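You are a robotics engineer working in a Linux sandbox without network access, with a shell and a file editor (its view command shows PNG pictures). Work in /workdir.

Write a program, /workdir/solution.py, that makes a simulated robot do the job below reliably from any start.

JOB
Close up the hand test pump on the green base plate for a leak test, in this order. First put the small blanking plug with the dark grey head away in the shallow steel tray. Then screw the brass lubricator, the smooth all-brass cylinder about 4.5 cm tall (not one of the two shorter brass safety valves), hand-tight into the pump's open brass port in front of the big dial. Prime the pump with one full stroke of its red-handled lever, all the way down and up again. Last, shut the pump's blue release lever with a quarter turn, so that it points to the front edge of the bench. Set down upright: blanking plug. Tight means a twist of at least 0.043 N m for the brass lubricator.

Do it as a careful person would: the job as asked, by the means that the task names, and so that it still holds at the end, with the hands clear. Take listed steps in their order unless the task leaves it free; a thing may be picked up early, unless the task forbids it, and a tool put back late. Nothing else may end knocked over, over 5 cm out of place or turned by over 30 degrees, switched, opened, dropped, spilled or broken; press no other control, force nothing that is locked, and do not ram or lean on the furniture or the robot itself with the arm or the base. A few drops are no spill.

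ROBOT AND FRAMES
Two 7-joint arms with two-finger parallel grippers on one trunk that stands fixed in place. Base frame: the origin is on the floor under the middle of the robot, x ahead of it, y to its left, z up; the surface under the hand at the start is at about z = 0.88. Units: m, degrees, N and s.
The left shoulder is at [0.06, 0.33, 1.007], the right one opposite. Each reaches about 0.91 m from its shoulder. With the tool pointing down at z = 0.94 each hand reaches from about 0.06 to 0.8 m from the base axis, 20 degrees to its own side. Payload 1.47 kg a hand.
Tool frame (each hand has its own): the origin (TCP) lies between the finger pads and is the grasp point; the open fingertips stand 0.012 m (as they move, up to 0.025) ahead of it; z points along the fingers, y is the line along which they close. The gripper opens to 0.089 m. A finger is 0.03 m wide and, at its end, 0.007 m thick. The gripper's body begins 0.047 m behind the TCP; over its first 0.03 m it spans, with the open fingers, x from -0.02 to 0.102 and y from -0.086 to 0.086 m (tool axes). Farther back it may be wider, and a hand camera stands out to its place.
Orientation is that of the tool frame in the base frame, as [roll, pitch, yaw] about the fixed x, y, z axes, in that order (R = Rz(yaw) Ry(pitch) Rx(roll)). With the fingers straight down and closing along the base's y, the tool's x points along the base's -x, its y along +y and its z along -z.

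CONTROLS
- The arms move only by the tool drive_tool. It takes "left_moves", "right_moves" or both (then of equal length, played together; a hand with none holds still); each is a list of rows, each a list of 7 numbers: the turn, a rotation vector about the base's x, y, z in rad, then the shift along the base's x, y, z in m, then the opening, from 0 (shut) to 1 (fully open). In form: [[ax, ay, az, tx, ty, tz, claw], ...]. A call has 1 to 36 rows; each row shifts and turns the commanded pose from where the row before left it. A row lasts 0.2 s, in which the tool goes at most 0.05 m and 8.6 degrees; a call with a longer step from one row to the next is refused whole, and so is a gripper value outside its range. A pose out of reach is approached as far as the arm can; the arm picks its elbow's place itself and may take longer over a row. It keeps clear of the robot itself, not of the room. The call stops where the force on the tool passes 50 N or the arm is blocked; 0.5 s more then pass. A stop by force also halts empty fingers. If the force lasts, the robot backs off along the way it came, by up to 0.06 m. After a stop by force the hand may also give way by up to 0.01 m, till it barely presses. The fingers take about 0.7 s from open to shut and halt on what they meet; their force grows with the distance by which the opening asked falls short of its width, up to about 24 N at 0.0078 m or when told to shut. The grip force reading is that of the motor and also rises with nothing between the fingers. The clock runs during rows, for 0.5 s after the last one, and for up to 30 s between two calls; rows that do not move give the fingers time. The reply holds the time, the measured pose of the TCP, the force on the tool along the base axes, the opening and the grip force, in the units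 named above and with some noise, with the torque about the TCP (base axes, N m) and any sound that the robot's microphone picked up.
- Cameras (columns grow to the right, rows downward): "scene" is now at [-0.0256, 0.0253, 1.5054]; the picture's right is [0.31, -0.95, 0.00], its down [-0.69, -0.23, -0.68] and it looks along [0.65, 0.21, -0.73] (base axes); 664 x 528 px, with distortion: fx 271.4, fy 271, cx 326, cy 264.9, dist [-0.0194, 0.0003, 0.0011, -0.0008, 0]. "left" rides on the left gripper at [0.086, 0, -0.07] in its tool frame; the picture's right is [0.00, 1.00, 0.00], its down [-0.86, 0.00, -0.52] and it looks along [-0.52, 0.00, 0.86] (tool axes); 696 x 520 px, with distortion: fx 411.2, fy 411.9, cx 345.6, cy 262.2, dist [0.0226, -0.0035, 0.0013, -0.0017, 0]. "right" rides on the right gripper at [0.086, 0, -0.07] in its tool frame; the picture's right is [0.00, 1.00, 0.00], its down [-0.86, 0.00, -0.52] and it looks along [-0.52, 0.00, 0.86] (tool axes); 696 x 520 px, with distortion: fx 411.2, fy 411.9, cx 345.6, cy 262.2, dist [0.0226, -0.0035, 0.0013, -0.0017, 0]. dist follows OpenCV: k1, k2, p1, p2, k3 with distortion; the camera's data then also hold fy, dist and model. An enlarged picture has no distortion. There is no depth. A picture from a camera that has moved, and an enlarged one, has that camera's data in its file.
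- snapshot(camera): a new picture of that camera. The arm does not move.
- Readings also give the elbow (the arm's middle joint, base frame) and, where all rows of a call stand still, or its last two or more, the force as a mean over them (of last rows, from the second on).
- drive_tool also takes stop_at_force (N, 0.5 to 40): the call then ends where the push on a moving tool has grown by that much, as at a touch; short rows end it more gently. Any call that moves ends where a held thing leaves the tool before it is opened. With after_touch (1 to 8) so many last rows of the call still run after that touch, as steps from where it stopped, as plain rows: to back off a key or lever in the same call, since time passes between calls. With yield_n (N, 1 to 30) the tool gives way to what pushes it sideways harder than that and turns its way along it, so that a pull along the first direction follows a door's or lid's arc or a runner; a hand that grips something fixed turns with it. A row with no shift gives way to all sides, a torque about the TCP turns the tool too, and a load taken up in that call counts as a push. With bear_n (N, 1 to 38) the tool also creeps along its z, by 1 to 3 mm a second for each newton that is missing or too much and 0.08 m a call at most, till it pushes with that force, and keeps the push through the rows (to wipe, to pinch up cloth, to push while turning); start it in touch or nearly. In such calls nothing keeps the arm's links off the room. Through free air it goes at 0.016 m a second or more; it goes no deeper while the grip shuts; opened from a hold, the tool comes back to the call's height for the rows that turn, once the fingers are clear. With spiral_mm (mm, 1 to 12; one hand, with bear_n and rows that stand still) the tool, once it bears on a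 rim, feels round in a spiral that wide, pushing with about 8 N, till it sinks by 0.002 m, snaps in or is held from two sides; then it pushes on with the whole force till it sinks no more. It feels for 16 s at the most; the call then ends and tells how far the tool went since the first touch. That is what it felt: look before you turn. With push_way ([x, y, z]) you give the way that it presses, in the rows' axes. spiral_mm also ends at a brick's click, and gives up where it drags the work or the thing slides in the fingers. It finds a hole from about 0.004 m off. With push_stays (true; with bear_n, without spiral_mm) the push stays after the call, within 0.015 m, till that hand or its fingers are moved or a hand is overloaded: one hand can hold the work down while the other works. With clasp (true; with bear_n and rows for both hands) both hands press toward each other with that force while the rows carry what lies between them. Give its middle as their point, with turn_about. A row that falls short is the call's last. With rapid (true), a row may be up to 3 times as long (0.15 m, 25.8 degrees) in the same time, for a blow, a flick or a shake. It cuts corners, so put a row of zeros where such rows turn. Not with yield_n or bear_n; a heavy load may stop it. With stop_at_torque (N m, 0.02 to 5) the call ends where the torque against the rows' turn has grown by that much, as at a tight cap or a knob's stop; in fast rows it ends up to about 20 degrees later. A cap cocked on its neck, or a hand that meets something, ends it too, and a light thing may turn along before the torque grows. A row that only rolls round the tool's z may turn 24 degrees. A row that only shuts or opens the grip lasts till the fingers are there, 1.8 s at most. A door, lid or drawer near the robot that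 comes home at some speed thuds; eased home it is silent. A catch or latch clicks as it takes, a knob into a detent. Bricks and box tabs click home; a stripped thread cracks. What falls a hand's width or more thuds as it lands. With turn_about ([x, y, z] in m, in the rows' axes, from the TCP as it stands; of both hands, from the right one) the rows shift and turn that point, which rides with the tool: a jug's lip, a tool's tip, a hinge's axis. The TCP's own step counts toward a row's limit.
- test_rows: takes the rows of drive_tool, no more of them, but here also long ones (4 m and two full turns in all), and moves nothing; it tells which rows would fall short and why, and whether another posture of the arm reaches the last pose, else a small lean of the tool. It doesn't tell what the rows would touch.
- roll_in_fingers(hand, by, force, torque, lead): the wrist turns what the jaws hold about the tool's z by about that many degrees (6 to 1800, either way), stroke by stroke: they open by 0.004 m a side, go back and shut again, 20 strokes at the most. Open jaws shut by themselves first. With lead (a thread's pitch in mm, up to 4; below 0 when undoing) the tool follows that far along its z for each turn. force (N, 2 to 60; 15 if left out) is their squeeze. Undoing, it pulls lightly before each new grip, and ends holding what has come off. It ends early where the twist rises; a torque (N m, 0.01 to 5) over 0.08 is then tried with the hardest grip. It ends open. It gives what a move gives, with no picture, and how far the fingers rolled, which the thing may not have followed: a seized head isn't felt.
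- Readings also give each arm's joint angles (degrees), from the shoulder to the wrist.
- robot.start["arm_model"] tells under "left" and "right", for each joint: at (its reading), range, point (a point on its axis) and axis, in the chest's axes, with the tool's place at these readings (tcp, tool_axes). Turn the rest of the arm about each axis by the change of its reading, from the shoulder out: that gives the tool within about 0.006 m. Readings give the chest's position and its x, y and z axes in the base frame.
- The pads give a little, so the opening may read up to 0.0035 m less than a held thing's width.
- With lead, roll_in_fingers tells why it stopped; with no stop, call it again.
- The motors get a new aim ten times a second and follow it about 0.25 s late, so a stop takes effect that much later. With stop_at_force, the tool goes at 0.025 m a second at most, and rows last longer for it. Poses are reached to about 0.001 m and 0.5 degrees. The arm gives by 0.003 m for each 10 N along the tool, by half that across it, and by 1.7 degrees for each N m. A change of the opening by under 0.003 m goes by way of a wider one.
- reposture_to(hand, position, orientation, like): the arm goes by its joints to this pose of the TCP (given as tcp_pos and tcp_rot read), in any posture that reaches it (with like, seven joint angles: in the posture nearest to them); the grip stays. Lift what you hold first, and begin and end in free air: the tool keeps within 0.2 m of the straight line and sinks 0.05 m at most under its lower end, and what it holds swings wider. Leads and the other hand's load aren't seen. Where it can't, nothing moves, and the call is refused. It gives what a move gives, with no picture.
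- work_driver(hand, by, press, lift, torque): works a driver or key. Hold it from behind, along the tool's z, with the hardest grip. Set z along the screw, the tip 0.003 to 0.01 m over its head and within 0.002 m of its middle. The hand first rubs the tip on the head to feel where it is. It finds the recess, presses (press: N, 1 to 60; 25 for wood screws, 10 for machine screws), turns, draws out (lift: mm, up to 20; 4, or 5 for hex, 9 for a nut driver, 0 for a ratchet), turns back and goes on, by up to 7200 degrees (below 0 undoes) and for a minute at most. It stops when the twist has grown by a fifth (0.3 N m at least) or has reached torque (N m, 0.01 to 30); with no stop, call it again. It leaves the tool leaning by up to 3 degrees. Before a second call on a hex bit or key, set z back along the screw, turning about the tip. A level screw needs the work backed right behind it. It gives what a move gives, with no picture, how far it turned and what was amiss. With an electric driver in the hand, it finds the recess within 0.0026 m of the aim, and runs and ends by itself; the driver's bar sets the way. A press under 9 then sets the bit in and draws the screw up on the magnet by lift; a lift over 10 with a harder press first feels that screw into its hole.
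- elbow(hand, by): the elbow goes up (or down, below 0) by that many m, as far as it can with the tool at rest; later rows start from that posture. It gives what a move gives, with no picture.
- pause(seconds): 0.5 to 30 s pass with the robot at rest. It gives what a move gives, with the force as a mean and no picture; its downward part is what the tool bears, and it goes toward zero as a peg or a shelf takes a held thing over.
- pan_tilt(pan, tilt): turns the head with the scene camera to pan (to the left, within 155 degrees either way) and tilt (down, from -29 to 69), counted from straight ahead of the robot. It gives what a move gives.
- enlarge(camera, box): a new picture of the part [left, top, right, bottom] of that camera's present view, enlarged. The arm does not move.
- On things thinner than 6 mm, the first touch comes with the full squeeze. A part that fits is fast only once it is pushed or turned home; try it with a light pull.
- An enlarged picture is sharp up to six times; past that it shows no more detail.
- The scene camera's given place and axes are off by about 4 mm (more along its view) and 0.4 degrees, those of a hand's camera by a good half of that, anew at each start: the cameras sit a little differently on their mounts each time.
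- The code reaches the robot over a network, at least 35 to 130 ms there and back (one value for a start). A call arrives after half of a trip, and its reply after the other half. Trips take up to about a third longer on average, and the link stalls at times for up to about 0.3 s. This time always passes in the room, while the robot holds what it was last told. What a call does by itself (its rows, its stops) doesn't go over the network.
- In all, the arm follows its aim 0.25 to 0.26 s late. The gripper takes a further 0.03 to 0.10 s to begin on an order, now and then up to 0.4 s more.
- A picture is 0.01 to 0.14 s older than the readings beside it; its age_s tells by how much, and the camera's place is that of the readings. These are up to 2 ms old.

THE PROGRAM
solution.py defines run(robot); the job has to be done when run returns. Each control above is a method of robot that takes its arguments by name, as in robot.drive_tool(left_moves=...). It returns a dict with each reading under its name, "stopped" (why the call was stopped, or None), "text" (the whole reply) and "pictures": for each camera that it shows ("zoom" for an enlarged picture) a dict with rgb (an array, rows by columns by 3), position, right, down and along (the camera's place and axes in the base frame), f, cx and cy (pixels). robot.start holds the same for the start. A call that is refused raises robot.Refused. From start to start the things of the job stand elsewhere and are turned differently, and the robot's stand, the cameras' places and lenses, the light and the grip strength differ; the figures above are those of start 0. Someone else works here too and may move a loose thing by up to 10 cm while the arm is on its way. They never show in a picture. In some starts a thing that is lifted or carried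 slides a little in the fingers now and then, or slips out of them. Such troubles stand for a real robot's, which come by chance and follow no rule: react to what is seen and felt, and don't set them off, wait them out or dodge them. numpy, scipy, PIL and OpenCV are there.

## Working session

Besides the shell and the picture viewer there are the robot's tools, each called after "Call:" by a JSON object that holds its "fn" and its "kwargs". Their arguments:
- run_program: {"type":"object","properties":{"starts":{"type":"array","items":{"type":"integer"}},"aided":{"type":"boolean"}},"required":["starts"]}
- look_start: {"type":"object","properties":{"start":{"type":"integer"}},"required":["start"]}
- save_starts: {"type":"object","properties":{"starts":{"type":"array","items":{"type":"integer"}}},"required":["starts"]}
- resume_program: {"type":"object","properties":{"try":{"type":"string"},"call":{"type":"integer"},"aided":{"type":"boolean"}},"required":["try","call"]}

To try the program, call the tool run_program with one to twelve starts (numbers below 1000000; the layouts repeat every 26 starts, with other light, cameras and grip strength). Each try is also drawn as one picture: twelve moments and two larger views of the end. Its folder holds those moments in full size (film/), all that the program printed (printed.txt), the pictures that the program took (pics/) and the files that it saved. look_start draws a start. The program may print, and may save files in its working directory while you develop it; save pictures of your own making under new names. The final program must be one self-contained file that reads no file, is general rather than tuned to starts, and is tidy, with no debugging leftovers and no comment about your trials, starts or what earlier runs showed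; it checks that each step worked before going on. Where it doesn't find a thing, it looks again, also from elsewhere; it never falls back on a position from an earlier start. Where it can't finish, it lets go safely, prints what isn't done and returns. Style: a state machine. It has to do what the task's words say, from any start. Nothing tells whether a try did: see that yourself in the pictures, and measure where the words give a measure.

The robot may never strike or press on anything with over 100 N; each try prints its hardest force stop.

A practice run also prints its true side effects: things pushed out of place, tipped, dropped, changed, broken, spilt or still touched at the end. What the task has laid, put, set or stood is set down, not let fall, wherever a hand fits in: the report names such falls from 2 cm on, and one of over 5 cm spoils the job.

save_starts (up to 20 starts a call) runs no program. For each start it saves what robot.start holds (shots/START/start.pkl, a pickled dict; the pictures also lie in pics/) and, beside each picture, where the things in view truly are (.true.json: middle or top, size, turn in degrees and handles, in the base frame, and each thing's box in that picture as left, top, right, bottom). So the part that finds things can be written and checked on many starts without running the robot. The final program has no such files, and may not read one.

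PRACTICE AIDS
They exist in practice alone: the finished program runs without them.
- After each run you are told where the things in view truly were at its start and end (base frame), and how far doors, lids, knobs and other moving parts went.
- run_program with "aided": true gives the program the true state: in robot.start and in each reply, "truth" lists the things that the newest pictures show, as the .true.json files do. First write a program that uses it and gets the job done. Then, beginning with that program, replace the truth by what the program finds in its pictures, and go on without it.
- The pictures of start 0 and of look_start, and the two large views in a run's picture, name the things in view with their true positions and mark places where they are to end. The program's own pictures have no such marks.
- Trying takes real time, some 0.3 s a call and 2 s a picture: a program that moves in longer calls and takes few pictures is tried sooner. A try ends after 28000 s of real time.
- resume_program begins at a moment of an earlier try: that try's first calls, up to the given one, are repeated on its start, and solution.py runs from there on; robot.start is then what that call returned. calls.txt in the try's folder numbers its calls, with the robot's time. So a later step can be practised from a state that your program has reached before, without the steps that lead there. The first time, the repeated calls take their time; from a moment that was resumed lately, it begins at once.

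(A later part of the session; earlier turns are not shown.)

Call:
{"fn": "run_program", "kwargs": {"starts": [2], "aided": true}}

```text
start 2: the program ran to its end; ended at 211 s after 117 calls; force stops 0; side effects: none; picture: runs/015_start2/film.png
truly, at the start (base frame, m): blanking plug middle [0.242, 0.4, 0.895], turned 144.0 degrees; steel parts tray top [0.584, 0.233, 0.883], turned 44.0 degrees; test port middle [0.595, 0.015, 0.898], turned -90.0 degrees; pump lever middle [0.584, -0.08, 1.033], turned to -0.0 degrees (shut 0.0, open 30.0); release lever middle [0.585, -0.181, 0.929], turned to 90.0 degrees (shut 0.0, open 90.0); rubber stamp middle [0.37, -0.111, 0.919], turned -80.0 degrees; pen middle [0.3, 0.009, 0.885], turned -85.0 degrees; index card middle [0.385, 0.024, 0.88], turned -87.0 degrees; brass lubricator middle [0.4, 0.139, 0.902], turned -90.0 degrees
truly, at the end (base frame, m): blanking plug middle [0.242, 0.4, 0.895], turned 144.0 degrees; steel parts tray top [0.584, 0.233, 0.883], turned 44.0 degrees; test port middle [0.595, 0.015, 0.898], turned -90.0 degrees; pump lever middle [0.584, -0.08, 1.033], turned to -0.0 degrees (shut 0.0, open 30.0); release lever middle [0.585, -0.181, 0.929], turned to 90.0 degrees (shut 0.0, open 90.0); polishing mop middle [0.48, -0.44, 0.985], turned to 0.0 degrees (shut 0.0, open 360.0); polisher switch middle [0.412, -0.433, 0.908], turned to 0.0 degrees (shut 0.0, open 50.0); ink pad middle [0.29, -0.475, 0.888], turned -90.0 degrees; union nut on the gauge pipe middle [0.484, 0.494, 0.886], turned -89.0 degrees; rubber stamp middle [0.37, -0.111, 0.919], turned -80.0 degrees; union nut on the bent pipe middle [0.525, 0.436, 0.885], turned -90.0 degrees; pressure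 gauge middle [0.552, 0.483, 0.89], turned -89.0 degrees; thick copper pipe middle [0.544, 0.505, 0.887], turned -90.0 degrees
truly, parts that move: pump lever turns from 0 (shut) to 30 (open) degrees: -0 at the start, -0 to -0 on the way, -0 at the end; release lever turns from 0 (shut) to 90 (open) degrees: 90 at the start, 90 to 90 on the way, 90 at the end; polishing mop turns from 0 (shut) to 360 (open) degrees: 0 at the start, 0 to 0 on the way, 0 at the end; polisher switch turns from 0 (shut) to 50 (open) degrees: 0 at the start, 0 to 0 on the way, 0 at the end; gauge needle turns from 0 (shut) to 272 (open) degrees: -0 at the start, -0 to -0 on the way, -0 at the end; pump ram slides from -1 (shut) to 20 (open) mm: 0 at the start, 0 to 0 on the way, 0 at the end; valve lever turns from 0 (shut) to 60 (open) degrees: -0 at the start, -0 to -0 on the way, -0 at the end; blowdown spindle turns from 0 (shut) to 720 (open) degrees: 0 at the start, 0 to 0 on the way, 0 at the end

right_elbow: [-0.0416, -0.4133, 1.2759]
chest position: [0.0, -0.0002, 1.0068]
chest axes: [[1.0, -0.0001, 0.0], [0.0001, 1.0, 0.0], [0.0, 0.0, 1.0]]
head pan, tilt: [14.9, 55.0]
t: 200.4
left_tcp_pos: [0.3204, 0.252, 0.9889]
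left_tcp_rot: [179.8, -55.0, -154.8]
left_wrist_force: [-0.3, 0.8, 0.0]
left_torque: [0.03, 0.01, -0.01]
left_finger_gap: 0.0886
left_finger_force: 0.1
left_joint angles: [98.1, -12.1, -96.3, 119.8, 14.5, 107.3, -149.7]
left_elbow: [0.12, 0.386, 1.2933]
left hand out of reach, approached as far as the arm can: row 1
right_tcp_pos: [0.2991, -0.3309, 1.2497]
right_tcp_rot: [-179.9, -0.2, 155.2]
right_wrist_force: [0.0, -0.5, -0.9]
right_torque: [0.02, 0.01, 0.0]
right_finger_gap: 0.0889
right_finger_force: 0.0
right_joint angles: [32.7, -35.1, -15.5, 97.3, -9.9, 116.7, -139.7]
right_elbow: [-0.037, -0.4125, 1.2752]
chest position: [0.0, -0.0004, 1.0068]
chest axes: [[1.0, 0.0, 0.0], [0.0, 1.0, 0.0001], [0.0, -0.0001, 1.0]]
head pan, tilt: [14.9, 55.0]
t: 205.7
left_tcp_pos: [0.6878, 0.3028, 1.0985]
left_tcp_rot: [-180.0, -0.1, -155.0]
left_wrist_force: [0.4, -0.2, -0.4]
left_torque: [0.01, -0.01, 0.0]
left_finger_gap: 0.0886
left_finger_force: 0.1
left_joint angles: [173.5, -51.8, -133.7, 21.4, -37.7, 112.2, -144.9]
left_elbow: [0.3128, 0.3203, 1.1602]
left hand out of reach, approached as far as the arm can: row 1 (row 1: joint 1 at its end (1 is at the shoulder); short by 0.012 m and 0.0 degrees)
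right_tcp_pos: [0.299, -0.3306, 1.2498]
right_tcp_rot: [-179.9, -0.2, 155.2]
right_wrist_force: [0.1, 0.5, 0.9]
right_torque: [0.01, -0.01, 0.05]
right_finger_gap: 0.0889
right_finger_force: 0.1
right_joint angles: [32.7, -35.1, -15.5, 97.3, -9.9, 116.7, -139.7]
right_elbow: [-0.0399, -0.4111, 1.2763]
left joints allow a turn about the tool's z of: [30.0, -320.0]
chest position: [-0.0001, -0.0002, 1.0068]
chest axes: [[1.0, -0.0001, 0.0001], [0.0001, 1.0, 0.0], [-0.0001, 0.0, 1.0]]
head pan, tilt: [14.9, 55.0] ['stopped', 'text', 't', 'left_tcp_pos', 'left_tcp_rot', 'left_wrist_force', 'left_torque', 'left_finger_gap', 'left_finger_force', 'left_joint angles', 'left_elbow', 'left hand out of reach, approached as far as the arm can', 'right_tcp_pos', 'right_tcp_rot', 'right_wrist_force', 'right_torque', 'right_finger_gap', 'right_finger_force', 'right_joint angles', 'right_elbow', "left joints allow a turn about the tool's z of", 'chest position', 'chest axes', 'head pan, tilt', 'truth', 'pictures']
[0.5064, 0.3018, 1.0983]
calls 117 t 210.8
```

```bash
cd /workdir; ls; ls src dev; wc -l src/*.py; cat dev/build.sh
```

```text
dev
pics
runs
shots
solution.py
src
start0
view
dev:
_lib.py
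base.py
build.sh
drop.py
ds.py
geo.py
mont.py
o.py
p1.py
p2.py
p3.py
p4.py
p5.py
p6.py
p7.py
p8.py
picof.py
quick.py
short.sh
src_v1
summ.py
sweep.py
t_cal.py
t_cal2.py
t_col.py
t_dark.py
t_dims.py
t_fit.py
t_hold.py
t_lever.py
t_plate.py
t_prof.py
t_prof2.py
t_rect.py
t_room.py
t_spot.py
t_tray.py
t_tray2.py
t_v.py
trace.py
truth.py

src:
a_head.py
b_view.py
c_shape.py
d_flat.py
e_room.py
f_arm.py
g_job.py
   61 src/a_head.py
  127 src/b_view.py
  251 src/c_shape.py
  136 src/d_flat.py
  192 src/e_room.py
  242 src/f_arm.py
  563 src/g_job.py
 1572 total
#!/bin/bash
# usage: build.sh [extra dev files...]
cd /workdir && cat src/*.py "$@" > solution.py && python3 -c "import ast;ast.parse(open('solution.py').read())" && wc -l solution.py
```

```bash
cd /workdir; for f in $(ls src/*.py | head -3); do echo "#### $f"; cat $f; done
```

```text
#### src/a_head.py
"""Close up the hand test pump for a leak test.

The left hand stands the blanking plug in the tray and screws the lubricator
into the port; the right hand works the pump lever and shuts the release lever.
Everything is found in the robot's own pictures. `Job` is the state machine.
Lengths are in metres, angles in degrees, all in the robot's base frame.
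"""
from collections import Counter
from contextlib import suppress
from copy import copy
from dataclasses import dataclass
from itertools import chain, islice, product

import cv2
import numpy as np
from scipy.ndimage import map_coordinates, maximum_filter
from scipy.optimize import least_squares, minimize
from scipy.spatial.transform import Rotation
from scipy.stats import theilslopes

MM = 0.001
UP = np.array([0.0, 0.0, 1.0])
BENCH_Z = 0.88
WORK_AREA = np.array([0.48, 0.12, BENCH_Z])


def unit(vector):
    return np.asarray(vector, float) / np.linalg.norm(vector)


def heading(degrees):
    """The level unit vector that points this many degrees left of straight ahead."""
    return np.array([np.cos(np.radians(degrees)), np.sin(np.radians(degrees)), 0.0])


def bearing(vector):
    return float(np.degrees(np.arctan2(vector[1], vector[0])))


def at_height(point, z):
    return np.array([point[0], point[1], z])


def apart(a, b):
    """Distance between two points as seen from above."""
    return float(np.hypot(a[0] - b[0], a[1] - b[1]))


def wrapped(degrees, turn=360):
    return (degrees + turn / 2) % turn - turn / 2


def ramp(value, low, high):
    return np.clip((value - low) / (high - low), 0.0, 1.0)


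def lattice(*ranges):
    """All points whose coordinates are taken from these ranges, one point a row."""
    return np.stack(np.meshgrid(*ranges, indexing="ij"), -1).reshape(-1, len(ranges))


#### src/b_view.py
# --------------------------------------------------------------------------- pictures

class View:
    """A picture with its camera; `mount` corrects the camera's place and axes."""

    def __init__(self, picture, mount=(0.0,) * 6):
        self.rgb = np.asarray(picture["rgb"], np.float32)
        axes = np.array([picture[name] for name in ("right", "down", "along")], float)
        self.eye = np.array(picture["position"], float) + np.asarray(mount[:3]) @ axes
        self.axes = Rotation.from_rotvec(mount[3:]).as_matrix() @ axes
        self.focal = np.array([picture["f"], picture.get("fy", picture["f"])], float)
        self.centre = np.array([picture["cx"], picture["cy"]], float)
        self.dist = picture.get("dist")

    def pixels(self, points):
        local = (np.asarray(points, float) - self.eye) @ self.axes.T
        flat = local[..., :2] / np.maximum(local[..., 2:], 1e-3)
        if self.dist is not None:
            x, y = np.moveaxis(flat.clip(-2, 2), -1, 0)
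            k1, k2, p1, p2, k3 = self.dist
            r2 = x * x + y * y
            gain = 1 + r2 * (k1 + r2 * (k2 + r2 * k3))
            flat = np.stack([x * gain + 2 * p1 * x * y + p2 * (r2 + 2 * x * x),
                             y * gain + 2 * p2 * x * y + p1 * (r2 + 2 * y * y)], -1)
        return flat * self.focal + self.centre

    def on_level(self, pixels, z):
        """Where the rays through these pixels meet the level plane at height z."""
        flat = (np.asarray(pixels, float).reshape(-1, 2) - self.centre) / self.focal
        if self.dist is not None:
            flat = cv2.undistortPoints(flat[:, None], np.eye(3), np.array(self.dist, float))[:, 0]
        rays = np.column_stack([flat, np.ones(len(flat))]) @ self.axes
        return self.eye + rays * ((z - self.eye[2]) / np.minimum(rays[:, 2], -1e-3))[:, None]

    def shows(self, points, margin=0):
        where = self.pixels(points)
        return ((where >= margin) & (where < np.array(self.rgb.shape[1::-1]) - 1 - margin)).all(-1)

    def pixel_size(self, point):
        return float((np.asarray(point) - self.eye) @ self.axes[2] / self.focal[0])

    def box(self, point, half):
        """A box of the picture that reaches `half` to either side of a point."""
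        size = np.array(self.rgb.shape[1::-1])
        reach = size * min(half / abs(self.pixel_size(point)) / size[0], 0.5)
        middle = np.clip(self.pixels(point), reach, size - reach)
        return [int(edge) for edge in (*(middle - reach), *(middle + reach))]

    def shrunk(self, factor):
        """The same view with `factor` times fewer pixels each way."""
        small = copy(self)
        if factor > 1:
            small.rgb = cv2.resize(self.rgb, None, fx=1 / factor, fy=1 / factor, interpolation=cv2.INTER_AREA)
            small.focal, small.centre = self.focal / factor, (self.centre + 0.5) / factor - 0.5
        return small

    def top_view(self, middle, half, step):
        """The level plane through `middle` as a picture with rows along x and columns along y.

        Returns the picture, the mask of what the camera saw, and each pixel's place.
        """
        offsets = np.arange(-half, half + step / 2, step)
        places = middle + np.stack(np.meshgrid(offsets, offsets, [0.0], indexing="ij"), -1)[:, :, 0]
        where = self.pixels(places).astype(np.float32)
        source = blur(self.rgb, 0.4 * step / abs(self.pixel_size(middle)))
        image = cv2.remap(source, where[..., 0], where[..., 1], cv2.INTER_LINEAR,
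                          borderMode=cv2.BORDER_REPLICATE)
        return image, self.shows(places), places


def blur(image, sigma):
    return cv2.GaussianBlur(image, (0, 0), max(sigma, 0.3))


def sample(image, pixels):
    return map_coordinates(image, [pixels[..., 1], pixels[..., 0]], order=1, mode="constant")


def warmth(rgb):
    """Above zero for brass and copper, near zero for grey, well below for the blue bench."""
    return (rgb[..., 0] - rgb[..., 2]) / (rgb[..., 0] + rgb[..., 2] + 20)


def bench_like(rgb):
    return ramp(-warmth(rgb), 0.08, 0.18) * ramp(rgb[..., 2], 55, 85)


def fit_mount(pictures, middle):
    """How a hand camera sits on its mount, from its pictures of the speckled bench round `middle`."""
    views = [View(picture) for picture in pictures]
    step, patch, slack = 0.6 * MM, 20, 14
    tops = [view.top_view(middle, 0.13, step) for view in views]
    speckle = [blur(top[0][..., 0], 0.8) - blur(top[0][..., 0], 4) for top in tops]
    usable = [cv2.blur(bench_like(top[0]) * top[1], (2 * patch, 2 * patch)) > 0.9 for top in tops]
    spots = range(patch + slack, len(speckle[0]) - patch - slack, 30)
    matches = []
    for first, second in [(a, b) for a in range(len(views)) for b in range(a)]:
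        here, there = [], []
        for row, col in [(r, c) for r in spots for c in spots]:
            if not (usable[first][row, col] and usable[second][row, col]):
                continue
            piece, field = (speckle[k][row - half:row + half + 1, col - half:col + half + 1]
                            for k, half in ((first, patch), (second, patch + slack)))
            likeness = cv2.matchTemplate(field, piece, cv2.TM_CCOEFF_NORMED)
            r, c = np.unravel_index(likeness.argmax(), likeness.shape)
            if likeness[r, c] < 0.5 or min(r, c) == 0 or max(r, c) == 2 * slack:
                continue
            shift = [k - slack + (line[0] - line[2]) / (2 * (line[0] - 2 * line[1] + line[2]) - 1e-9)
                     for k, line in ((r, likeness[r - 1:r + 2, c]), (c, likeness[r, c - 1:c + 2]))]
            here.append(tops[first][2][row, col])
            there.append(here[-1] + step * np.array([*shift, 0]))
        if here:
            matches.append((first, second, views[first].pixels(here), views[second].pixels(there)))
    if sum(len(match[2]) for match in matches) < 15:
        return None
    lenses = [{**picture, "rgb": np.zeros((1, 1, 3))} for picture in pictures]
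    spread = np.array([2 * MM] * 3 + [np.radians(0.2)] * 3)

    def misfit(scaled):
        moved = [View(lens, scaled * spread) for lens in lenses]
        gaps = [(moved[a].on_level(here, BENCH_Z) - moved[b].on_level(there, BENCH_Z))[:, :2].ravel()
                for a, b, here, there in matches]
        return np.concatenate([np.concatenate(gaps) / (0.3 * MM), scaled])

    return least_squares(misfit, np.zeros(6), loss="soft_l1").x * spread


#### src/c_shape.py
# --------------------------------------------------------------------------- turned parts

@dataclass
class Pose:
    """Place of a turned part: the end of its stem, and its axis from there to its head."""
    foot: np.ndarray
    axis: np.ndarray
    score: float = 0.0

    def point(self, height):
        return self.foot + height * self.axis

    def moved(self, rotation, shift):
        return Pose(rotation.apply(self.foot) + shift, rotation.apply(self.axis), self.score)

    @property
    def tilt(self):
        return float(np.degrees(np.arccos(np.clip(self.axis[2], -1, 1))))


def across(axis, hint):
    """Two unit vectors square to the axis, the first as near to `hint` as can be."""
    x, y, z = axis
    first = unit(hint - (hint @ axis) * axis + 1e-9 * np.array([y, z, -x]))
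    return first, np.array([[0, -z, y], [z, 0, -x], [-y, x, 0]]) @ first


class Shape:
    """A turned part, measured in mm from the end of its stem.

    `profile` lists (height, radius); `rims` (height, radius) and `sides` (from, to,
    radius) are the lines that show as sharp edges; `waist` is where the fingers take it
    and `steel` is where its grey head begins.
    """

    def __init__(self, name, profile, rims, sides=(), waist=0, steel=np.inf):
        self.name, self.waist, self.steel = name, waist * MM, steel * MM
        self.heights, self.radii = np.array(profile, float).T * MM
        self.rims, self.sides = np.array(rims, float) * MM, np.array(sides, float) * MM
        self.length, self.radius = self.heights[-1], self.radii.max()
        self.sketches = {}

    def frame(self, pose, eye):
        """The part's own axes, with x towards the eye, and the eye's place in them."""
        axes = np.array([*across(pose.axis, eye - pose.foot), pose.axis])
        return axes, axes @ (eye - pose.foot)

    def unhidden(self, points, eye):
        towards = (eye - points) / np.linalg.norm(eye - points, axis=1, keepdims=True)
        along = points[:, None] + towards[:, None] * np.arange(0.7, 50, 1.2)[:, None] * MM
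        room = np.interp(along[..., 2], self.heights, self.radii, left=0, right=0)
        return (np.hypot(along[..., 0], along[..., 1]) > room - 0.15 * MM).all(1)

    def outline(self, eye, spacing):
        """Points and tangents of the edges that the eye sees, all in the part's own frame."""
        points, tangents = [], []
        for height, radius in self.rims:
            ring = circle(radius, spacing)
            points.append(ring * radius + UP * height)
            tangents.append(np.cross(UP, ring))
        for low, high, radius in self.sides if eye[0] > 0.2 * abs(eye[2]) else ():
            heights = np.arange(low + spacing / 2, high, spacing * np.hypot(1, eye[2] / eye[0]))
            for side in (-1, 1):
                points.append(radius * heading(side * np.degrees(np.arccos(radius / eye[0]))) + UP * heights[:, None])
                tangents.append(np.tile(UP, (len(heights), 1)))
        points, tangents = np.concatenate(points), np.concatenate(tangents)
        seen = self.unhidden(points, eye)
        return points[seen], tangents[seen]

    def skin(self, eye):
        """Points of the faces that are turned to the eye, all in the part's own frame."""
        faces = []
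        for height in np.arange(8 * MM, self.length - MM, 2.5 * MM):
            radius = np.interp(height, self.heights, self.radii)
            ring = circle(radius, 3 * MM)
            faces.append((ring * radius + UP * height, ring))
        for end, way in ((0, -1), (-1, 1)):
            for radius in np.array([0.3, 0.75]) * self.radii[end]:
                ring = circle(radius, 2 * MM)
                faces.append((ring * radius + UP * self.heights[end], np.tile(way * UP, (len(ring), 1))))
        points, normals = (np.concatenate(part) for part in zip(*faces))
        keep = (normals @ unit(eye) > 0.4) & self.unhidden(points, eye)
        return points[keep], normals[keep]

    def sketch(self, pose, eye):
        """Outline points and tangents, and the upward skin points with True where they are steel."""
        axes, eye = self.frame(pose, eye)
        key = round(np.degrees(np.arctan2(eye[0], eye[2])) / 3), round(2 * np.log(np.hypot(eye[0], eye[2])))
        if key not in self.sketches:
            self.sketches[key] = (*self.outline(eye, 1.5 * MM), *self.skin(eye))
        points, tangents, skin, normals = self.sketches[key]
        skin = skin[normals @ axes[:, 2] > 0.6]
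        return pose.foot + points @ axes, tangents @ axes, pose.foot + skin @ axes, skin[:, 2] > self.steel

    def lowest(self, pose):
        """Height of the part's lowest point."""
        return float((pose.foot[2] + self.heights * pose.axis[2] - self.radii * np.hypot(*pose.axis[:2])).min())


def circle(radius, spacing):
    turn = np.linspace(0, 2 * np.pi, max(int(2 * np.pi * radius / spacing), 4), endpoint=False)
    return np.column_stack([np.cos(turn), np.sin(turn), np.zeros(len(turn))])


PLUG = Shape("blanking plug",
             profile=[(0, 6.5), (7, 6.5), (7.1, 10), (13, 10), (13.1, 7), (19, 7), (19.9, 11), (30, 11), (31, 10)],
             rims=[(0, 6.5), (7.3, 10), (13, 10), (19.9, 11), (30, 11), (31, 10)],
             sides=[(0, 7, 6.5), (13, 19, 7), (20, 30, 11)], waist=25, steel=13)
LUBRICATOR = Shape("lubricator",
                   profile=[(0, 6.5), (7, 6.5), (7.1, 10), (12, 10), (15, 12), (39.2, 12), (40, 11.3),
                            (40.1, 8.1), (45, 8.1)],
                   rims=[(0, 6.5), (7.3, 10), (15, 12), (39.9, 11.45), (44.8, 8.4)],
                   sides=[(0, 7, 6.5), (15, 39.2, 12)], waist=27)
PORT = Shape("port", profile=[(0, 11), (5.4, 11), (6, 10.4)], rims=[(5.4, 11), (6, 10.4), (6, 7)])


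def edge_map(rgb, sigma, power):
    """Edges as complex numbers: twice their direction, and a size that levels off with contrast."""
    soft = blur(np.sqrt(rgb) * 16, sigma)
    slope = (cv2.Sobel(soft, cv2.CV_32F, 1, 0) + 1j * cv2.Sobel(soft, cv2.CV_32F, 0, 1)) * (sigma / 40)
    return ((slope ** 2).sum(-1) / ((np.abs(slope) ** 2).sum(-1) + 1) ** power).astype(np.complex64)


def edge_pixels(view, points, tangents):
    """Pixels of edge points, and the factors that turn an edge along them into plus one."""
    where, ahead = view.pixels([points, points + 0.1 * MM * tangents])
    way = (ahead - where) @ [1, -1j]
    return where, -way ** 2 / (np.abs(way) ** 2 + 1e-12)


def edge_match(view, edges, points, tangents):
    where, factors = edge_pixels(view, points, tangents)
    return (factors * sample(edges, where)).real


def refine(view, shape, pose, slide_only=False):
    """Move a pose until the part's rims and sides lie on the edges in the picture."""
    size = view.pixel_size(pose.foot)
    middle = shape.length / 2
    for width in (0.7 * MM, 0.35 * MM, 0.2 * MM):
        edges = edge_map(view.rgb, max(width / size, 0.9), 0.75)
        points, tangents = shape.outline(shape.frame(pose, view.eye)[1], 0.8 * MM)
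        start, centre = pose, pose.point(middle)
        sight = unit(centre - view.eye)
        shifts = np.eye(3)[:2] if slide_only else np.array([*across(sight, view.axes[0]), 5 * sight])
        leans = np.array(across(start.axis, view.axes[0])) / (0.4 * shape.length)

        def moved(change):
            change = change * width
            axis = start.axis if slide_only else unit(start.axis + change[3:] @ leans)
            return Pose(centre + change[:len(shifts)] @ shifts - middle * axis, axis)

        def cost(change):
            trial = moved(change)
            axes = shape.frame(trial, view.eye)[0]
            return -edge_match(view, edges, trial.foot + points @ axes, tangents @ axes).mean()

        count = 2 if slide_only else 5
        simplex = np.vstack([np.zeros(count), 1.2 * np.eye(count)])
        pose = moved(minimize(cost, simplex[0], method="Nelder-Mead",
                              options=dict(initial_simplex=simplex, xatol=0.05, fatol=1e-4, maxfev=400)).x)
    edges = edge_map(view.rgb, max(0.3 * MM / size, 0.9), 1.0)
    pose.score = float(edge_match(view, edges, *shape.sketch(pose, view.eye)[:2]).mean())
    return pose


def best_shift(view, shape, poses, shifts):
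    """Each of the poses, moved by whichever of the shifts suits the edges in the picture best."""
    edges = edge_map(view.rgb, max(0.4 * MM / view.pixel_size(poses[0].foot), 0.9), 1.0)
    for pose in poses:
        points, tangents = shape.sketch(pose, view.eye)[:2]
        scores = edge_match(view, edges, points + shifts[:, None], tangents).mean(1)
        yield Pose(pose.foot + shifts[scores.argmax()], pose.axis, scores.max())


def material_maps(rgb):
    """How much each pixel looks like the plug's dark grey steel, and like brass."""
    rgb = blur(rgb, 0.6)
    warm, green = warmth(rgb), (rgb[..., 1] - rgb[..., 0]) / (rgb[..., 0] + 20)
    grey = ramp(warm, -0.08, 0.0) * ramp(-warm, -0.26, -0.17) * ramp(-green, -0.15, -0.05)
    brass = ramp(warm, 0.04, 0.18) * ramp(green, -0.42, -0.32) * ramp(-green, -0.12, -0.03)
    return grey * ramp(-rgb[..., 1], -190, -150), brass


def likelihood(edges, colours):
    return edges * (0.25 + 0.75 * colours)


def with_colours(view, shape, pose):
    """The pose, scored also by whether its upward faces have the part's colours."""
    skin, steel = shape.sketch(pose, view.eye)[2:]
    colours = np.where(steel, *(sample(likeness, view.pixels(skin)) for likeness in material_maps(view.rgb)))
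    return Pose(pose.foot, pose.axis, float(likelihood(pose.score, colours.sum() / max(len(skin), 1))))


def blobs(view, size, wanted):
    """Places of small patches that are warmer or darker than what is round them."""
    found = []
    for cue in (warmth(view.rgb), -0.4 * np.log(view.rgb.mean(-1) + 20)):
        standout = blur(cue, 6 * MM / size) - blur(cue, 18 * MM / size)
        rows, cols = np.nonzero((standout == maximum_filter(standout, int(18 * MM / size))) & (standout > 0.025))
        if len(rows):
            pixels = np.column_stack([cols, rows])[np.argsort(-standout[rows, cols])]
            places = view.on_level(pixels, BENCH_Z + 0.018)
            found += [place for place in places[wanted(places)][:35]
                      if all(apart(place, other) > 8 * MM for other in found)]
    return found


ANY_WAY = [UP, -UP] + [heading(angle) for angle in range(0, 360, 24)]


def spot(view, shape, wanted, axes):
    """Rough poses, best first, where the part may rest with its axis along one of `axes`.

    `wanted` tells for an array of places which of them are worth a look.
    """
    ground = view.on_level(np.array(view.rgb.shape[1::-1]) / 2, BENCH_Z)[0]
    view = view.shrunk(0.8 * MM / view.pixel_size(ground))
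    size = view.pixel_size(ground)
    edges, steel_like, brass_like = edge_map(view.rgb, 1.1, 1.0), *material_maps(view.rgb)
    width = view.rgb.shape[1]

    def best_near(place, axis, reach, stride):
        middle = view.on_level(view.pixels(place), BENCH_Z + (shape.length / 2 if axis[2] else shape.radius))[0]
        points, tangents, skin, steel = shape.sketch(Pose(middle - axis * shape.length / 2, axis), view.eye)
        where, factors = edge_pixels(view, points, tangents)
        steps = np.arange(-reach, reach + 1, stride)
        shifts = (steps + width * steps[:, None]).reshape(-1, 1)
        rim, face = ((np.round(pixels) @ [1, width]).astype(int) + shifts for pixels in (where, view.pixels(skin)))
        colours = np.where(steel, steel_like.take(face, mode="clip"), brass_like.take(face, mode="clip"))
        scores = likelihood((edges.take(rim, mode="clip") @ factors.astype(np.complex64)).real / len(where),
                            colours.sum(1) / max(len(skin), 1))
        row, col = divmod(scores.argmax(), len(steps))
        middle = view.on_level(view.pixels(middle) + steps[[col, row]], middle[2])[0]
        return Pose(middle - axis * shape.length / 2, axis, float(scores.max()))

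    def distinct(poses):
        kept = []
        for pose in sorted(poses, key=lambda p: -p.score)[:80]:
            if all(apart(pose.foot, other.foot) > 0.012 or pose.axis @ other.axis < 0.8 for other in kept):
                kept.append(pose)
        return kept

    rough = distinct(best_near(place, axis, int(15 * MM / size), 2)
                     for place in blobs(view, size, wanted) for axis in axes)
    return distinct(best_near(pose.point(shape.length / 2), axis, 3, 1) for pose in rough[:16]
                    for axis in ([pose.axis] if pose.axis[2] else
                                 [heading(bearing(pose.axis) + turn) for turn in (-12, -6, 0, 6, 12)]))
```

```bash
cd /workdir; for f in src/d_flat.py src/e_room.py; do echo "#### $f"; cat $f; done
```

```text
#### src/d_flat.py
# --------------------------------------------------------------------------- tray and pump

@dataclass
class Frame:
    """A place on the bench and the turn of the thing that is there."""
    origin: np.ndarray
    yaw: float
    score: float = 0.0

    def place(self, ahead, left, z):
        return at_height(self.origin + ahead * heading(self.yaw) + left * heading(self.yaw + 90), z)

    def local(self, points):
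        offset = np.asarray(points) - self.origin
        return np.stack([offset @ heading(self.yaw), offset @ heading(self.yaw + 90)], -1)


def grey_like(rgb):
    warm, tint = warmth(rgb), (rgb[..., 1] - (rgb[..., 0] + rgb[..., 2]) / 2) / (rgb[..., 1] + 20)
    return ramp(-np.abs(warm), -0.16, -0.07) * ramp(-np.abs(tint), -0.14, -0.07) * ramp(rgb[..., 1], 35, 55)


def green_like(rgb):
    return ramp((rgb[..., 1] - rgb[..., [0, 2]].max(-1)) / (rgb[..., 1] + 20), 0.01, 0.07)


def red_like(rgb):
    return ramp((rgb[..., 0] - rgb[..., 1:].max(-1)) / (rgb[..., 0] + 20), 0.3, 0.45) * ramp(
        rgb[..., 2] / (rgb[..., 1] + 5), 0.65, 0.8)


def blue_like(rgb):
    return ramp((rgb[..., 2] - rgb[..., 1]) / (rgb[..., 2] + 20), 0.3, 0.38)


# Points on the sides of a unit square: first the two sides along x, then the two along y.
BORDER = np.concatenate([lattice(np.linspace(-0.44, 0.44, 30), [-0.5, 0.5])[:, ::order] for order in (1, -1)])


def find_rectangle(view, around, half, size, likeness):
    """The best level rectangle of this size and colour within `half` of a place, at its height."""
    step = size[0] / 55
    image, seen, places = view.top_view(around, half + size[0] / 2, step)
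    edges, colour = edge_map(image, 1.0, 1.0) * seen, (likeness(image) * seen).astype(np.float32)
    border, inner = (points * size / step for points in (BORDER, lattice(*[np.linspace(-0.44, 0.44, 10)] * 2)))
    squareness = np.repeat([1, -1], len(border) // 2)

    def turned(points, yaw):
        return (points @ [1, 1j] * np.exp(1j * np.radians(yaw)))[:, None].view(float)[:, ::-1]

    def score(col, row, yaw, read):
        rim = read(edges, turned(border, yaw) + np.stack([col, row], -1)[..., None, :])
        face = read(colour, turned(inner, yaw) + np.stack([col, row], -1)[..., None, :])
        return (rim * squareness * np.exp(2j * np.radians(yaw))).real.mean(-1) * face.mean(-1)

    def nearest(layer, pixels):
        cols, rows = np.moveaxis(np.round(pixels).astype(int).clip(0, len(layer) - 1), -1, 0)
        return layer[rows, cols]

    standout = np.subtract(*(cv2.blur(colour, (int(span / step),) * 2) for span in (size[1], 2 * size[0])))[::2, ::2]
    rows, cols = 2 * np.array(np.unravel_index(np.argsort(-standout, axis=None)[:1200], standout.shape))
    scores = np.array([score(cols, rows, yaw, nearest) for yaw in range(0, 180, 5)])
    turn, cell = np.unravel_index(scores.argmax(), scores.shape)
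    first = np.array([cols[cell], rows[cell], 5.0 * turn])
    best = minimize(lambda x: -score(*x, sample), first, method="Nelder-Mead",
                    options=dict(initial_simplex=np.vstack([first, first + np.eye(3) * [1, 1, 2]]), xatol=0.05))
    col, row, yaw = best.x
    return Frame(places[0, 0] + step * np.array([row, col, 0]), yaw, -best.fun)


TRAY_SIZE, TRAY_WALL = np.array([0.148, 0.098]), 0.003
TRAY_RIM_Z, TRAY_FLOOR_Z = BENCH_Z + 0.0205, BENCH_Z + 0.003
PLATE_SIZE, PLATE_Z = np.array([0.3, 0.23]), BENCH_Z + 0.008

# The pump is measured from its open port: ahead, to the left, and height.
PLATE_MIDDLE = (0.05, -0.085, PLATE_Z)
PORT_TOP_Z, PORT_SEAT_Z = BENCH_Z + 0.028, BENCH_Z + 0.021
LEVER_PIVOT, LEVER_RISE, LEVER_TRAVEL = (0.134, -0.095, BENCH_Z + 0.1), 20, 30
RELEASE_PIVOT, RELEASE_BLADE = (-0.01, -0.17, BENCH_Z + 0.054), np.array([0.056, 0.013])


def find_tray(view, around, half):
    """The tray's frame, first from its outline and then from both edges of its thin rim."""
    tray = find_rectangle(view, at_height(around, TRAY_RIM_Z), half, TRAY_SIZE, grey_like)
    points = np.array([tray.place(*spot, TRAY_RIM_Z) for wall in (-TRAY_WALL, TRAY_WALL)
                       for spot in BORDER * (TRAY_SIZE + wall)])
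    tangents = np.tile(np.repeat([heading(tray.yaw), heading(tray.yaw + 90)], len(BORDER) // 2, axis=0), (2, 1))
    shifts = lattice(np.arange(-8, 8.5, 0.5), np.arange(-8, 8.5, 0.5), [0]) * MM
    matches = edge_match(view, edge_map(view.rgb, 0.9, 1.0), points + shifts[:, None], tangents).mean(1)
    return Frame(tray.origin + shifts[matches.argmax()], tray.yaw, tray.score)


def find_pump(view, around, half):
    """The pump's frame, with its origin at the open port, from the outline of its green plate."""
    plate = find_rectangle(view, at_height(around, PLATE_Z), half, PLATE_SIZE, green_like)
    plate.yaw = wrapped(plate.yaw - 90, 180)
    return Frame(plate.place(-PLATE_MIDDLE[0], -PLATE_MIDDLE[1], PORT_TOP_Z), plate.yaw, plate.score)


def pump_yaw(view, pump):
    """The pump's turn, measured more exactly along the front edge of its plate."""
    left, ahead = np.arange(-0.2, 0.04, 0.004), np.arange(-0.085, -0.05, 0.0003)
    points = [[pump.place(x, y, PLATE_Z) for x in ahead] for y in left]
    greenness = sample(blur(view.rgb[..., 1] - view.rgb[..., [0, 2]].max(-1), 1.2), view.pixels(points))
    edge = ahead[np.gradient(greenness, axis=1).argmax(1)]
    slope, _, low, high = theilslopes(edge, left)
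    return pump.yaw - np.degrees(np.arctan(slope)) if high - low < 0.01 else pump.yaw


def on_lever(pump, angle, out, above=0.0):
    """The point `out` along the pump lever and `above` it, with the lever `angle` degrees down."""
    ahead, left, z = LEVER_PIVOT
    offset = complex(out, above) * np.exp(1j * np.radians(LEVER_RISE - angle))
    return pump.place(ahead - offset.real, left, z + offset.imag)


def lever_angle(view, pump):
    """How far down the pump lever is, from where its red handle ends; None if it isn't seen."""
    red, angles = red_like(view.rgb), np.arange(-4, LEVER_TRAVEL + 4)

    def redness(angle, low, high):
        return sample(red, view.pixels([on_lever(pump, angle, out) for out in np.linspace(low, high, 12)])).mean()

    fits = [redness(angle, 0.205, 0.231) - redness(angle, 0.231, 0.257) for angle in angles]
    return float(angles[np.argmax(fits)]) if max(fits) > 0.6 else None


def release_angle(view, pump):
    """How far the blue lever is turned to the right from the front; None if it isn't seen."""
    pivot = pump.place(*RELEASE_PIVOT)
    blade = find_rectangle(view, pivot, 0.045, RELEASE_BLADE, blue_like)
    angle = wrapped(blade.yaw - pump.yaw - 45, 180) + 45
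    middle = pivot + 0.033 * heading(pump.yaw + 180 + angle)
    return angle if blade.score > 0.2 and apart(blade.origin, middle) < 0.012 else None


#### src/e_room.py
# --------------------------------------------------------------------------- room for the hand

FINGERTIP, FINGER_HALF_WIDTH, FULL_GAP = 0.025, 0.015, 0.089


@dataclass
class Stance:
    """A pose of the tool: fingers down, pitched about their closing line, then turned by `yaw`.

    At yaw 0 the camera is on the robot's side; a pitch below 0 points the fingers away from it.
    """
    position: np.ndarray
    yaw: float = 0.0
    pitch: float = 0.0

    @classmethod
    def bringing(cls, in_tool, place, yaw, pitch=0.0):
        """The stance that brings a point of the tool frame to a place."""
        return cls(place - cls(np.zeros(3), yaw, pitch).rotation.apply(in_tool), yaw, pitch)

    @property
    def rotation(self):
        return Rotation.from_euler("ZY", [self.yaw, self.pitch + 180], degrees=True)

    def shifted(self, shift):
        return Stance(self.position + shift, self.yaw, self.pitch)

    def not_below(self, z):
        return self.shifted(UP * max(z - self.position[2], 0))


def hand_points(gap):
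    """Points all over the fingers, the gripper's body and its camera, in the tool frame."""
    boxes = [((-FINGER_HALF_WIDTH, FINGER_HALF_WIDTH), (gap / 2, gap / 2 + 0.007), (0.013, FINGERTIP), 0.008),
             ((-FINGER_HALF_WIDTH, FINGER_HALF_WIDTH), (gap / 2, gap / 2 + 0.017), (-0.047, 0.01), 0.012),
             ((-0.02, 0.02), (0, 0.053 + 0.38 * gap), (-0.11, -0.047), 0.022),
             ((-0.058, 0.045), (0, 0.045), (-0.22, -0.085), 0.03),
             ((0.02, 0.108), (0, 0.016), (-0.11, -0.065), 0.023)]
    half = np.concatenate([lattice(*(np.linspace(low, high, int(np.ceil((high - low) / spacing)) + 1)
                                     for low, high in spans)) for *spans, spacing in boxes])
    return np.concatenate([half, half * [1, -1, 1]])


def part_points(shape, pose):
    sideways = np.array(across(pose.axis, np.array([1.0, 0.1, 0.0])))
    return np.concatenate([pose.point(height) + radius * circle(1, 0.75)[:, :2] @ sideways
                           for height, radius in zip(shape.heights, shape.radii)])


@dataclass
class Block:
    """Something to keep clear of: a rectangle, grown by `radius`, that is solid up to `top`."""
    frame: Frame
    half_size: tuple
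    radius: float
    top: float

    def distance(self, points):
        outside = np.maximum(np.abs(self.frame.local(points)) - self.half_size, 0)
        return corner_distance(np.hypot(outside[..., 0], outside[..., 1]) - self.radius, points[..., 2] - self.top)


class Clutter:
    """All that is neither bare bench nor known. It may be tall, so the gripper's body stays above it."""

    top, step = BENCH_Z + 0.07, 0.005

    def __init__(self, view, known):
        image, seen, self.places = view.top_view(WORK_AREA, 0.7, self.step)
        free = cv2.medianBlur(((bench_like(image) > 0.5) & seen).astype(np.uint8), 3)
        for block in known:
            free[block.distance(self.places) < 0.022] = 1
        self.room = self.step * (cv2.distanceTransform(free, cv2.DIST_L2, 5) - 0.5)

    def distance(self, points):
        cells = (points - self.places[0, 0])[..., 1::-1] / self.step
        return corner_distance(sample(self.room, cells), points[..., 2] - self.top)


def corner_distance(beside, above):
    return np.where((beside > 0) & (above > 0), np.hypot(beside, above), np.maximum(beside, above))


def blocks_in(frame, rows):
    """Blocks from rows of mm: ahead, left, half length, half width, radius, top over the bench."""
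    return [Block(Frame(frame.place(ahead, left, 0), frame.yaw), (long, wide), radius, BENCH_Z + top)
            for ahead, left, long, wide, radius, top in np.array(rows) * MM]


def pump_blocks(pump):
    return blocks_in(pump, [(50, -85, 115, 150, 0, 8),  # plate
                            (0, 0, 0, 0, 13, 28),  # port
                            (-5, -85, 0, 85, 4, 23), (47, 0, 47, 0, 4, 23),  # pipes
                            (95, 0, 12, 43, 0, 135), (95, 0, 12, 30, 0, 155),  # dial
                            (-30, -95, 40, 0, 13, 190), (75, -95, 65, 0, 15, 155),  # pump lever
                            (-10, -170, 0, 0, 14, 57), (-10, -200, 0, 30, 7, 54),  # release lever
                            (100, -178, 0, 0, 40, 95)])  # reservoir


def tray_blocks(tray):
    return blocks_in(tray, [(0, 0, 73, 48, 0, 3),
                            (0, 48.5, 73.5, 0, 2, 22), (0, -48.5, 73.5, 0, 2, 22),
                            (73.5, 0, 0, 48.5, 2, 22), (-73.5, 0, 0, 48.5, 2, 22)])


def part_block(shape, pose):
    middle = pose.point(shape.length / 2)
    return Block(Frame(middle, bearing(pose.axis)), (np.hypot(*pose.axis[:2]) * shape.length / 2, 0),
                 shape.radius, part_points(shape, pose)[:, 2].max())


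def clearance(points, stances, blocks):
    """The least distance from these points of the tool frame to the blocks, over some stances."""
    placed = np.array([stance.rotation.apply(points) + stance.position for stance in stances])
    body, least = points[:, 2] < -0.045, 0.03
    for block in blocks:
        near = (placed[..., 2] < block.top + least) & (body | isinstance(block, Block))
        least = block.distance(placed[near]).min(initial=least)
    return least


def hold_point(limits):
    """Where between the pads to hold a part so that the fingertips stay off the ground.

    Each limit gives a pitch of the hand and how high the held point then is over the ground.
    """
    points = lattice(np.linspace(-0.012, 0.012, 25), [0.0], np.linspace(0.01, 0.021, 12))
    cost = np.linalg.norm(points - [0, 0, 0.015], axis=1)
    for pitch, height in limits:
        cos, sin, _ = heading(pitch)
        depth = (FINGERTIP - points[:, 2]) * cos + points[:, 0] * sin + FINGER_HALF_WIDTH * abs(sin)
        cost += 10 * np.maximum(depth + 3 * MM - height, 0)
    return points[cost.argmin()]


LOW_PITCH, HIGH_PITCH = -35, 55


@dataclass
class Grasp:
    """A way to take a part `width` wide and to put it down at pitch `end`. A low rank is a good one.

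    A width of zero stands for a nudge: the shut fingertips roll the part to where it can be taken.
    """
    stance: Stance
    width: float
    gap: float
    end: float
    rank: float

    @property
    def fingertips(self):
        tips = [[0, side * self.gap / 2, FINGERTIP] for side in (-1, 1)]
        return self.stance.rotation.apply(tips) + self.stance.position


def grasps(shape, part, yaws):
    """All ways to take a part.

    A quarter turn of the hand stands a lying part up, and lays an inverted one down. A part
    that leaves no room for that is taken any way round, to be moved to where there is room.
    """
    lowest = shape.lowest(part)

    def stance_at(height, yaw, pitch, *limits, aside=0.0):
        point = part.point(height)
        return Stance.bringing(hold_point([(pitch, point[2] - lowest), *limits]) + [aside, 0, 0], point, yaw, pitch)

    def square_on(yaw, pitch, end, rank):
        waist, then_high = (shape.length - 0.021, shape.radius) if part.tilt > 150 else (shape.waist, shape.waist)
        stance = stance_at(waist, yaw, pitch, *[(end, then_high)] * (end != pitch))
        return Grasp(stance, 2 * shape.radius, 2 * shape.radius + 0.016, end, rank)

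    if part.tilt < 10:
        yield from (square_on(yaw, lean, lean, abs(lean) / 12) for lean in (0, -12, -24) for yaw in yaws)
    elif part.tilt > 150:
        for pitch, end, rank in ((LOW_PITCH, HIGH_PITCH, 0), (HIGH_PITCH, LOW_PITCH, 0), (0, 0, 1)):
            yield from (square_on(yaw, pitch, end, rank) for yaw in yaws)
    else:
        head, share = bearing(part.axis), min(part.tilt / 90, 1)
        yield square_on(head + 180, LOW_PITCH * share, HIGH_PITCH * share, 0)
        yield square_on(head, HIGH_PITCH * share, LOW_PITCH * share, 0)
        for turn, lean, aside in product(range(0, 360, 15), (0, 25), np.array([0, 5, -5, 10, -10]) * MM):
            cos, sin, _ = heading(turn)
            along = (shape.length / 2 - shape.heights) * np.hypot(*part.axis[:2]) * sin
            low, high = (along - shape.radii * abs(cos)).min(), (along + shape.radii * abs(cos)).max()
            stance = stance_at(shape.length / 2, head + turn, lean, aside=aside)
            yield Grasp(stance.shifted((low + high) / 2 * heading(head + turn + 90)), high - low, high - low + 0.009,
                        lean, 1 + abs(sin * cos) + lean / 40 + abs(aside) / 0.02)
        crown = part.point(shape.waist) + UP * (shape.radius + FINGERTIP)
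        for yaw, aside in product((head + 90, head + 270), (0, 0.008, -0.008)):
            yield Grasp(Stance(crown + aside * heading(yaw), yaw), 0, 0, 0, 2.2 + abs(aside) / 0.02)
```

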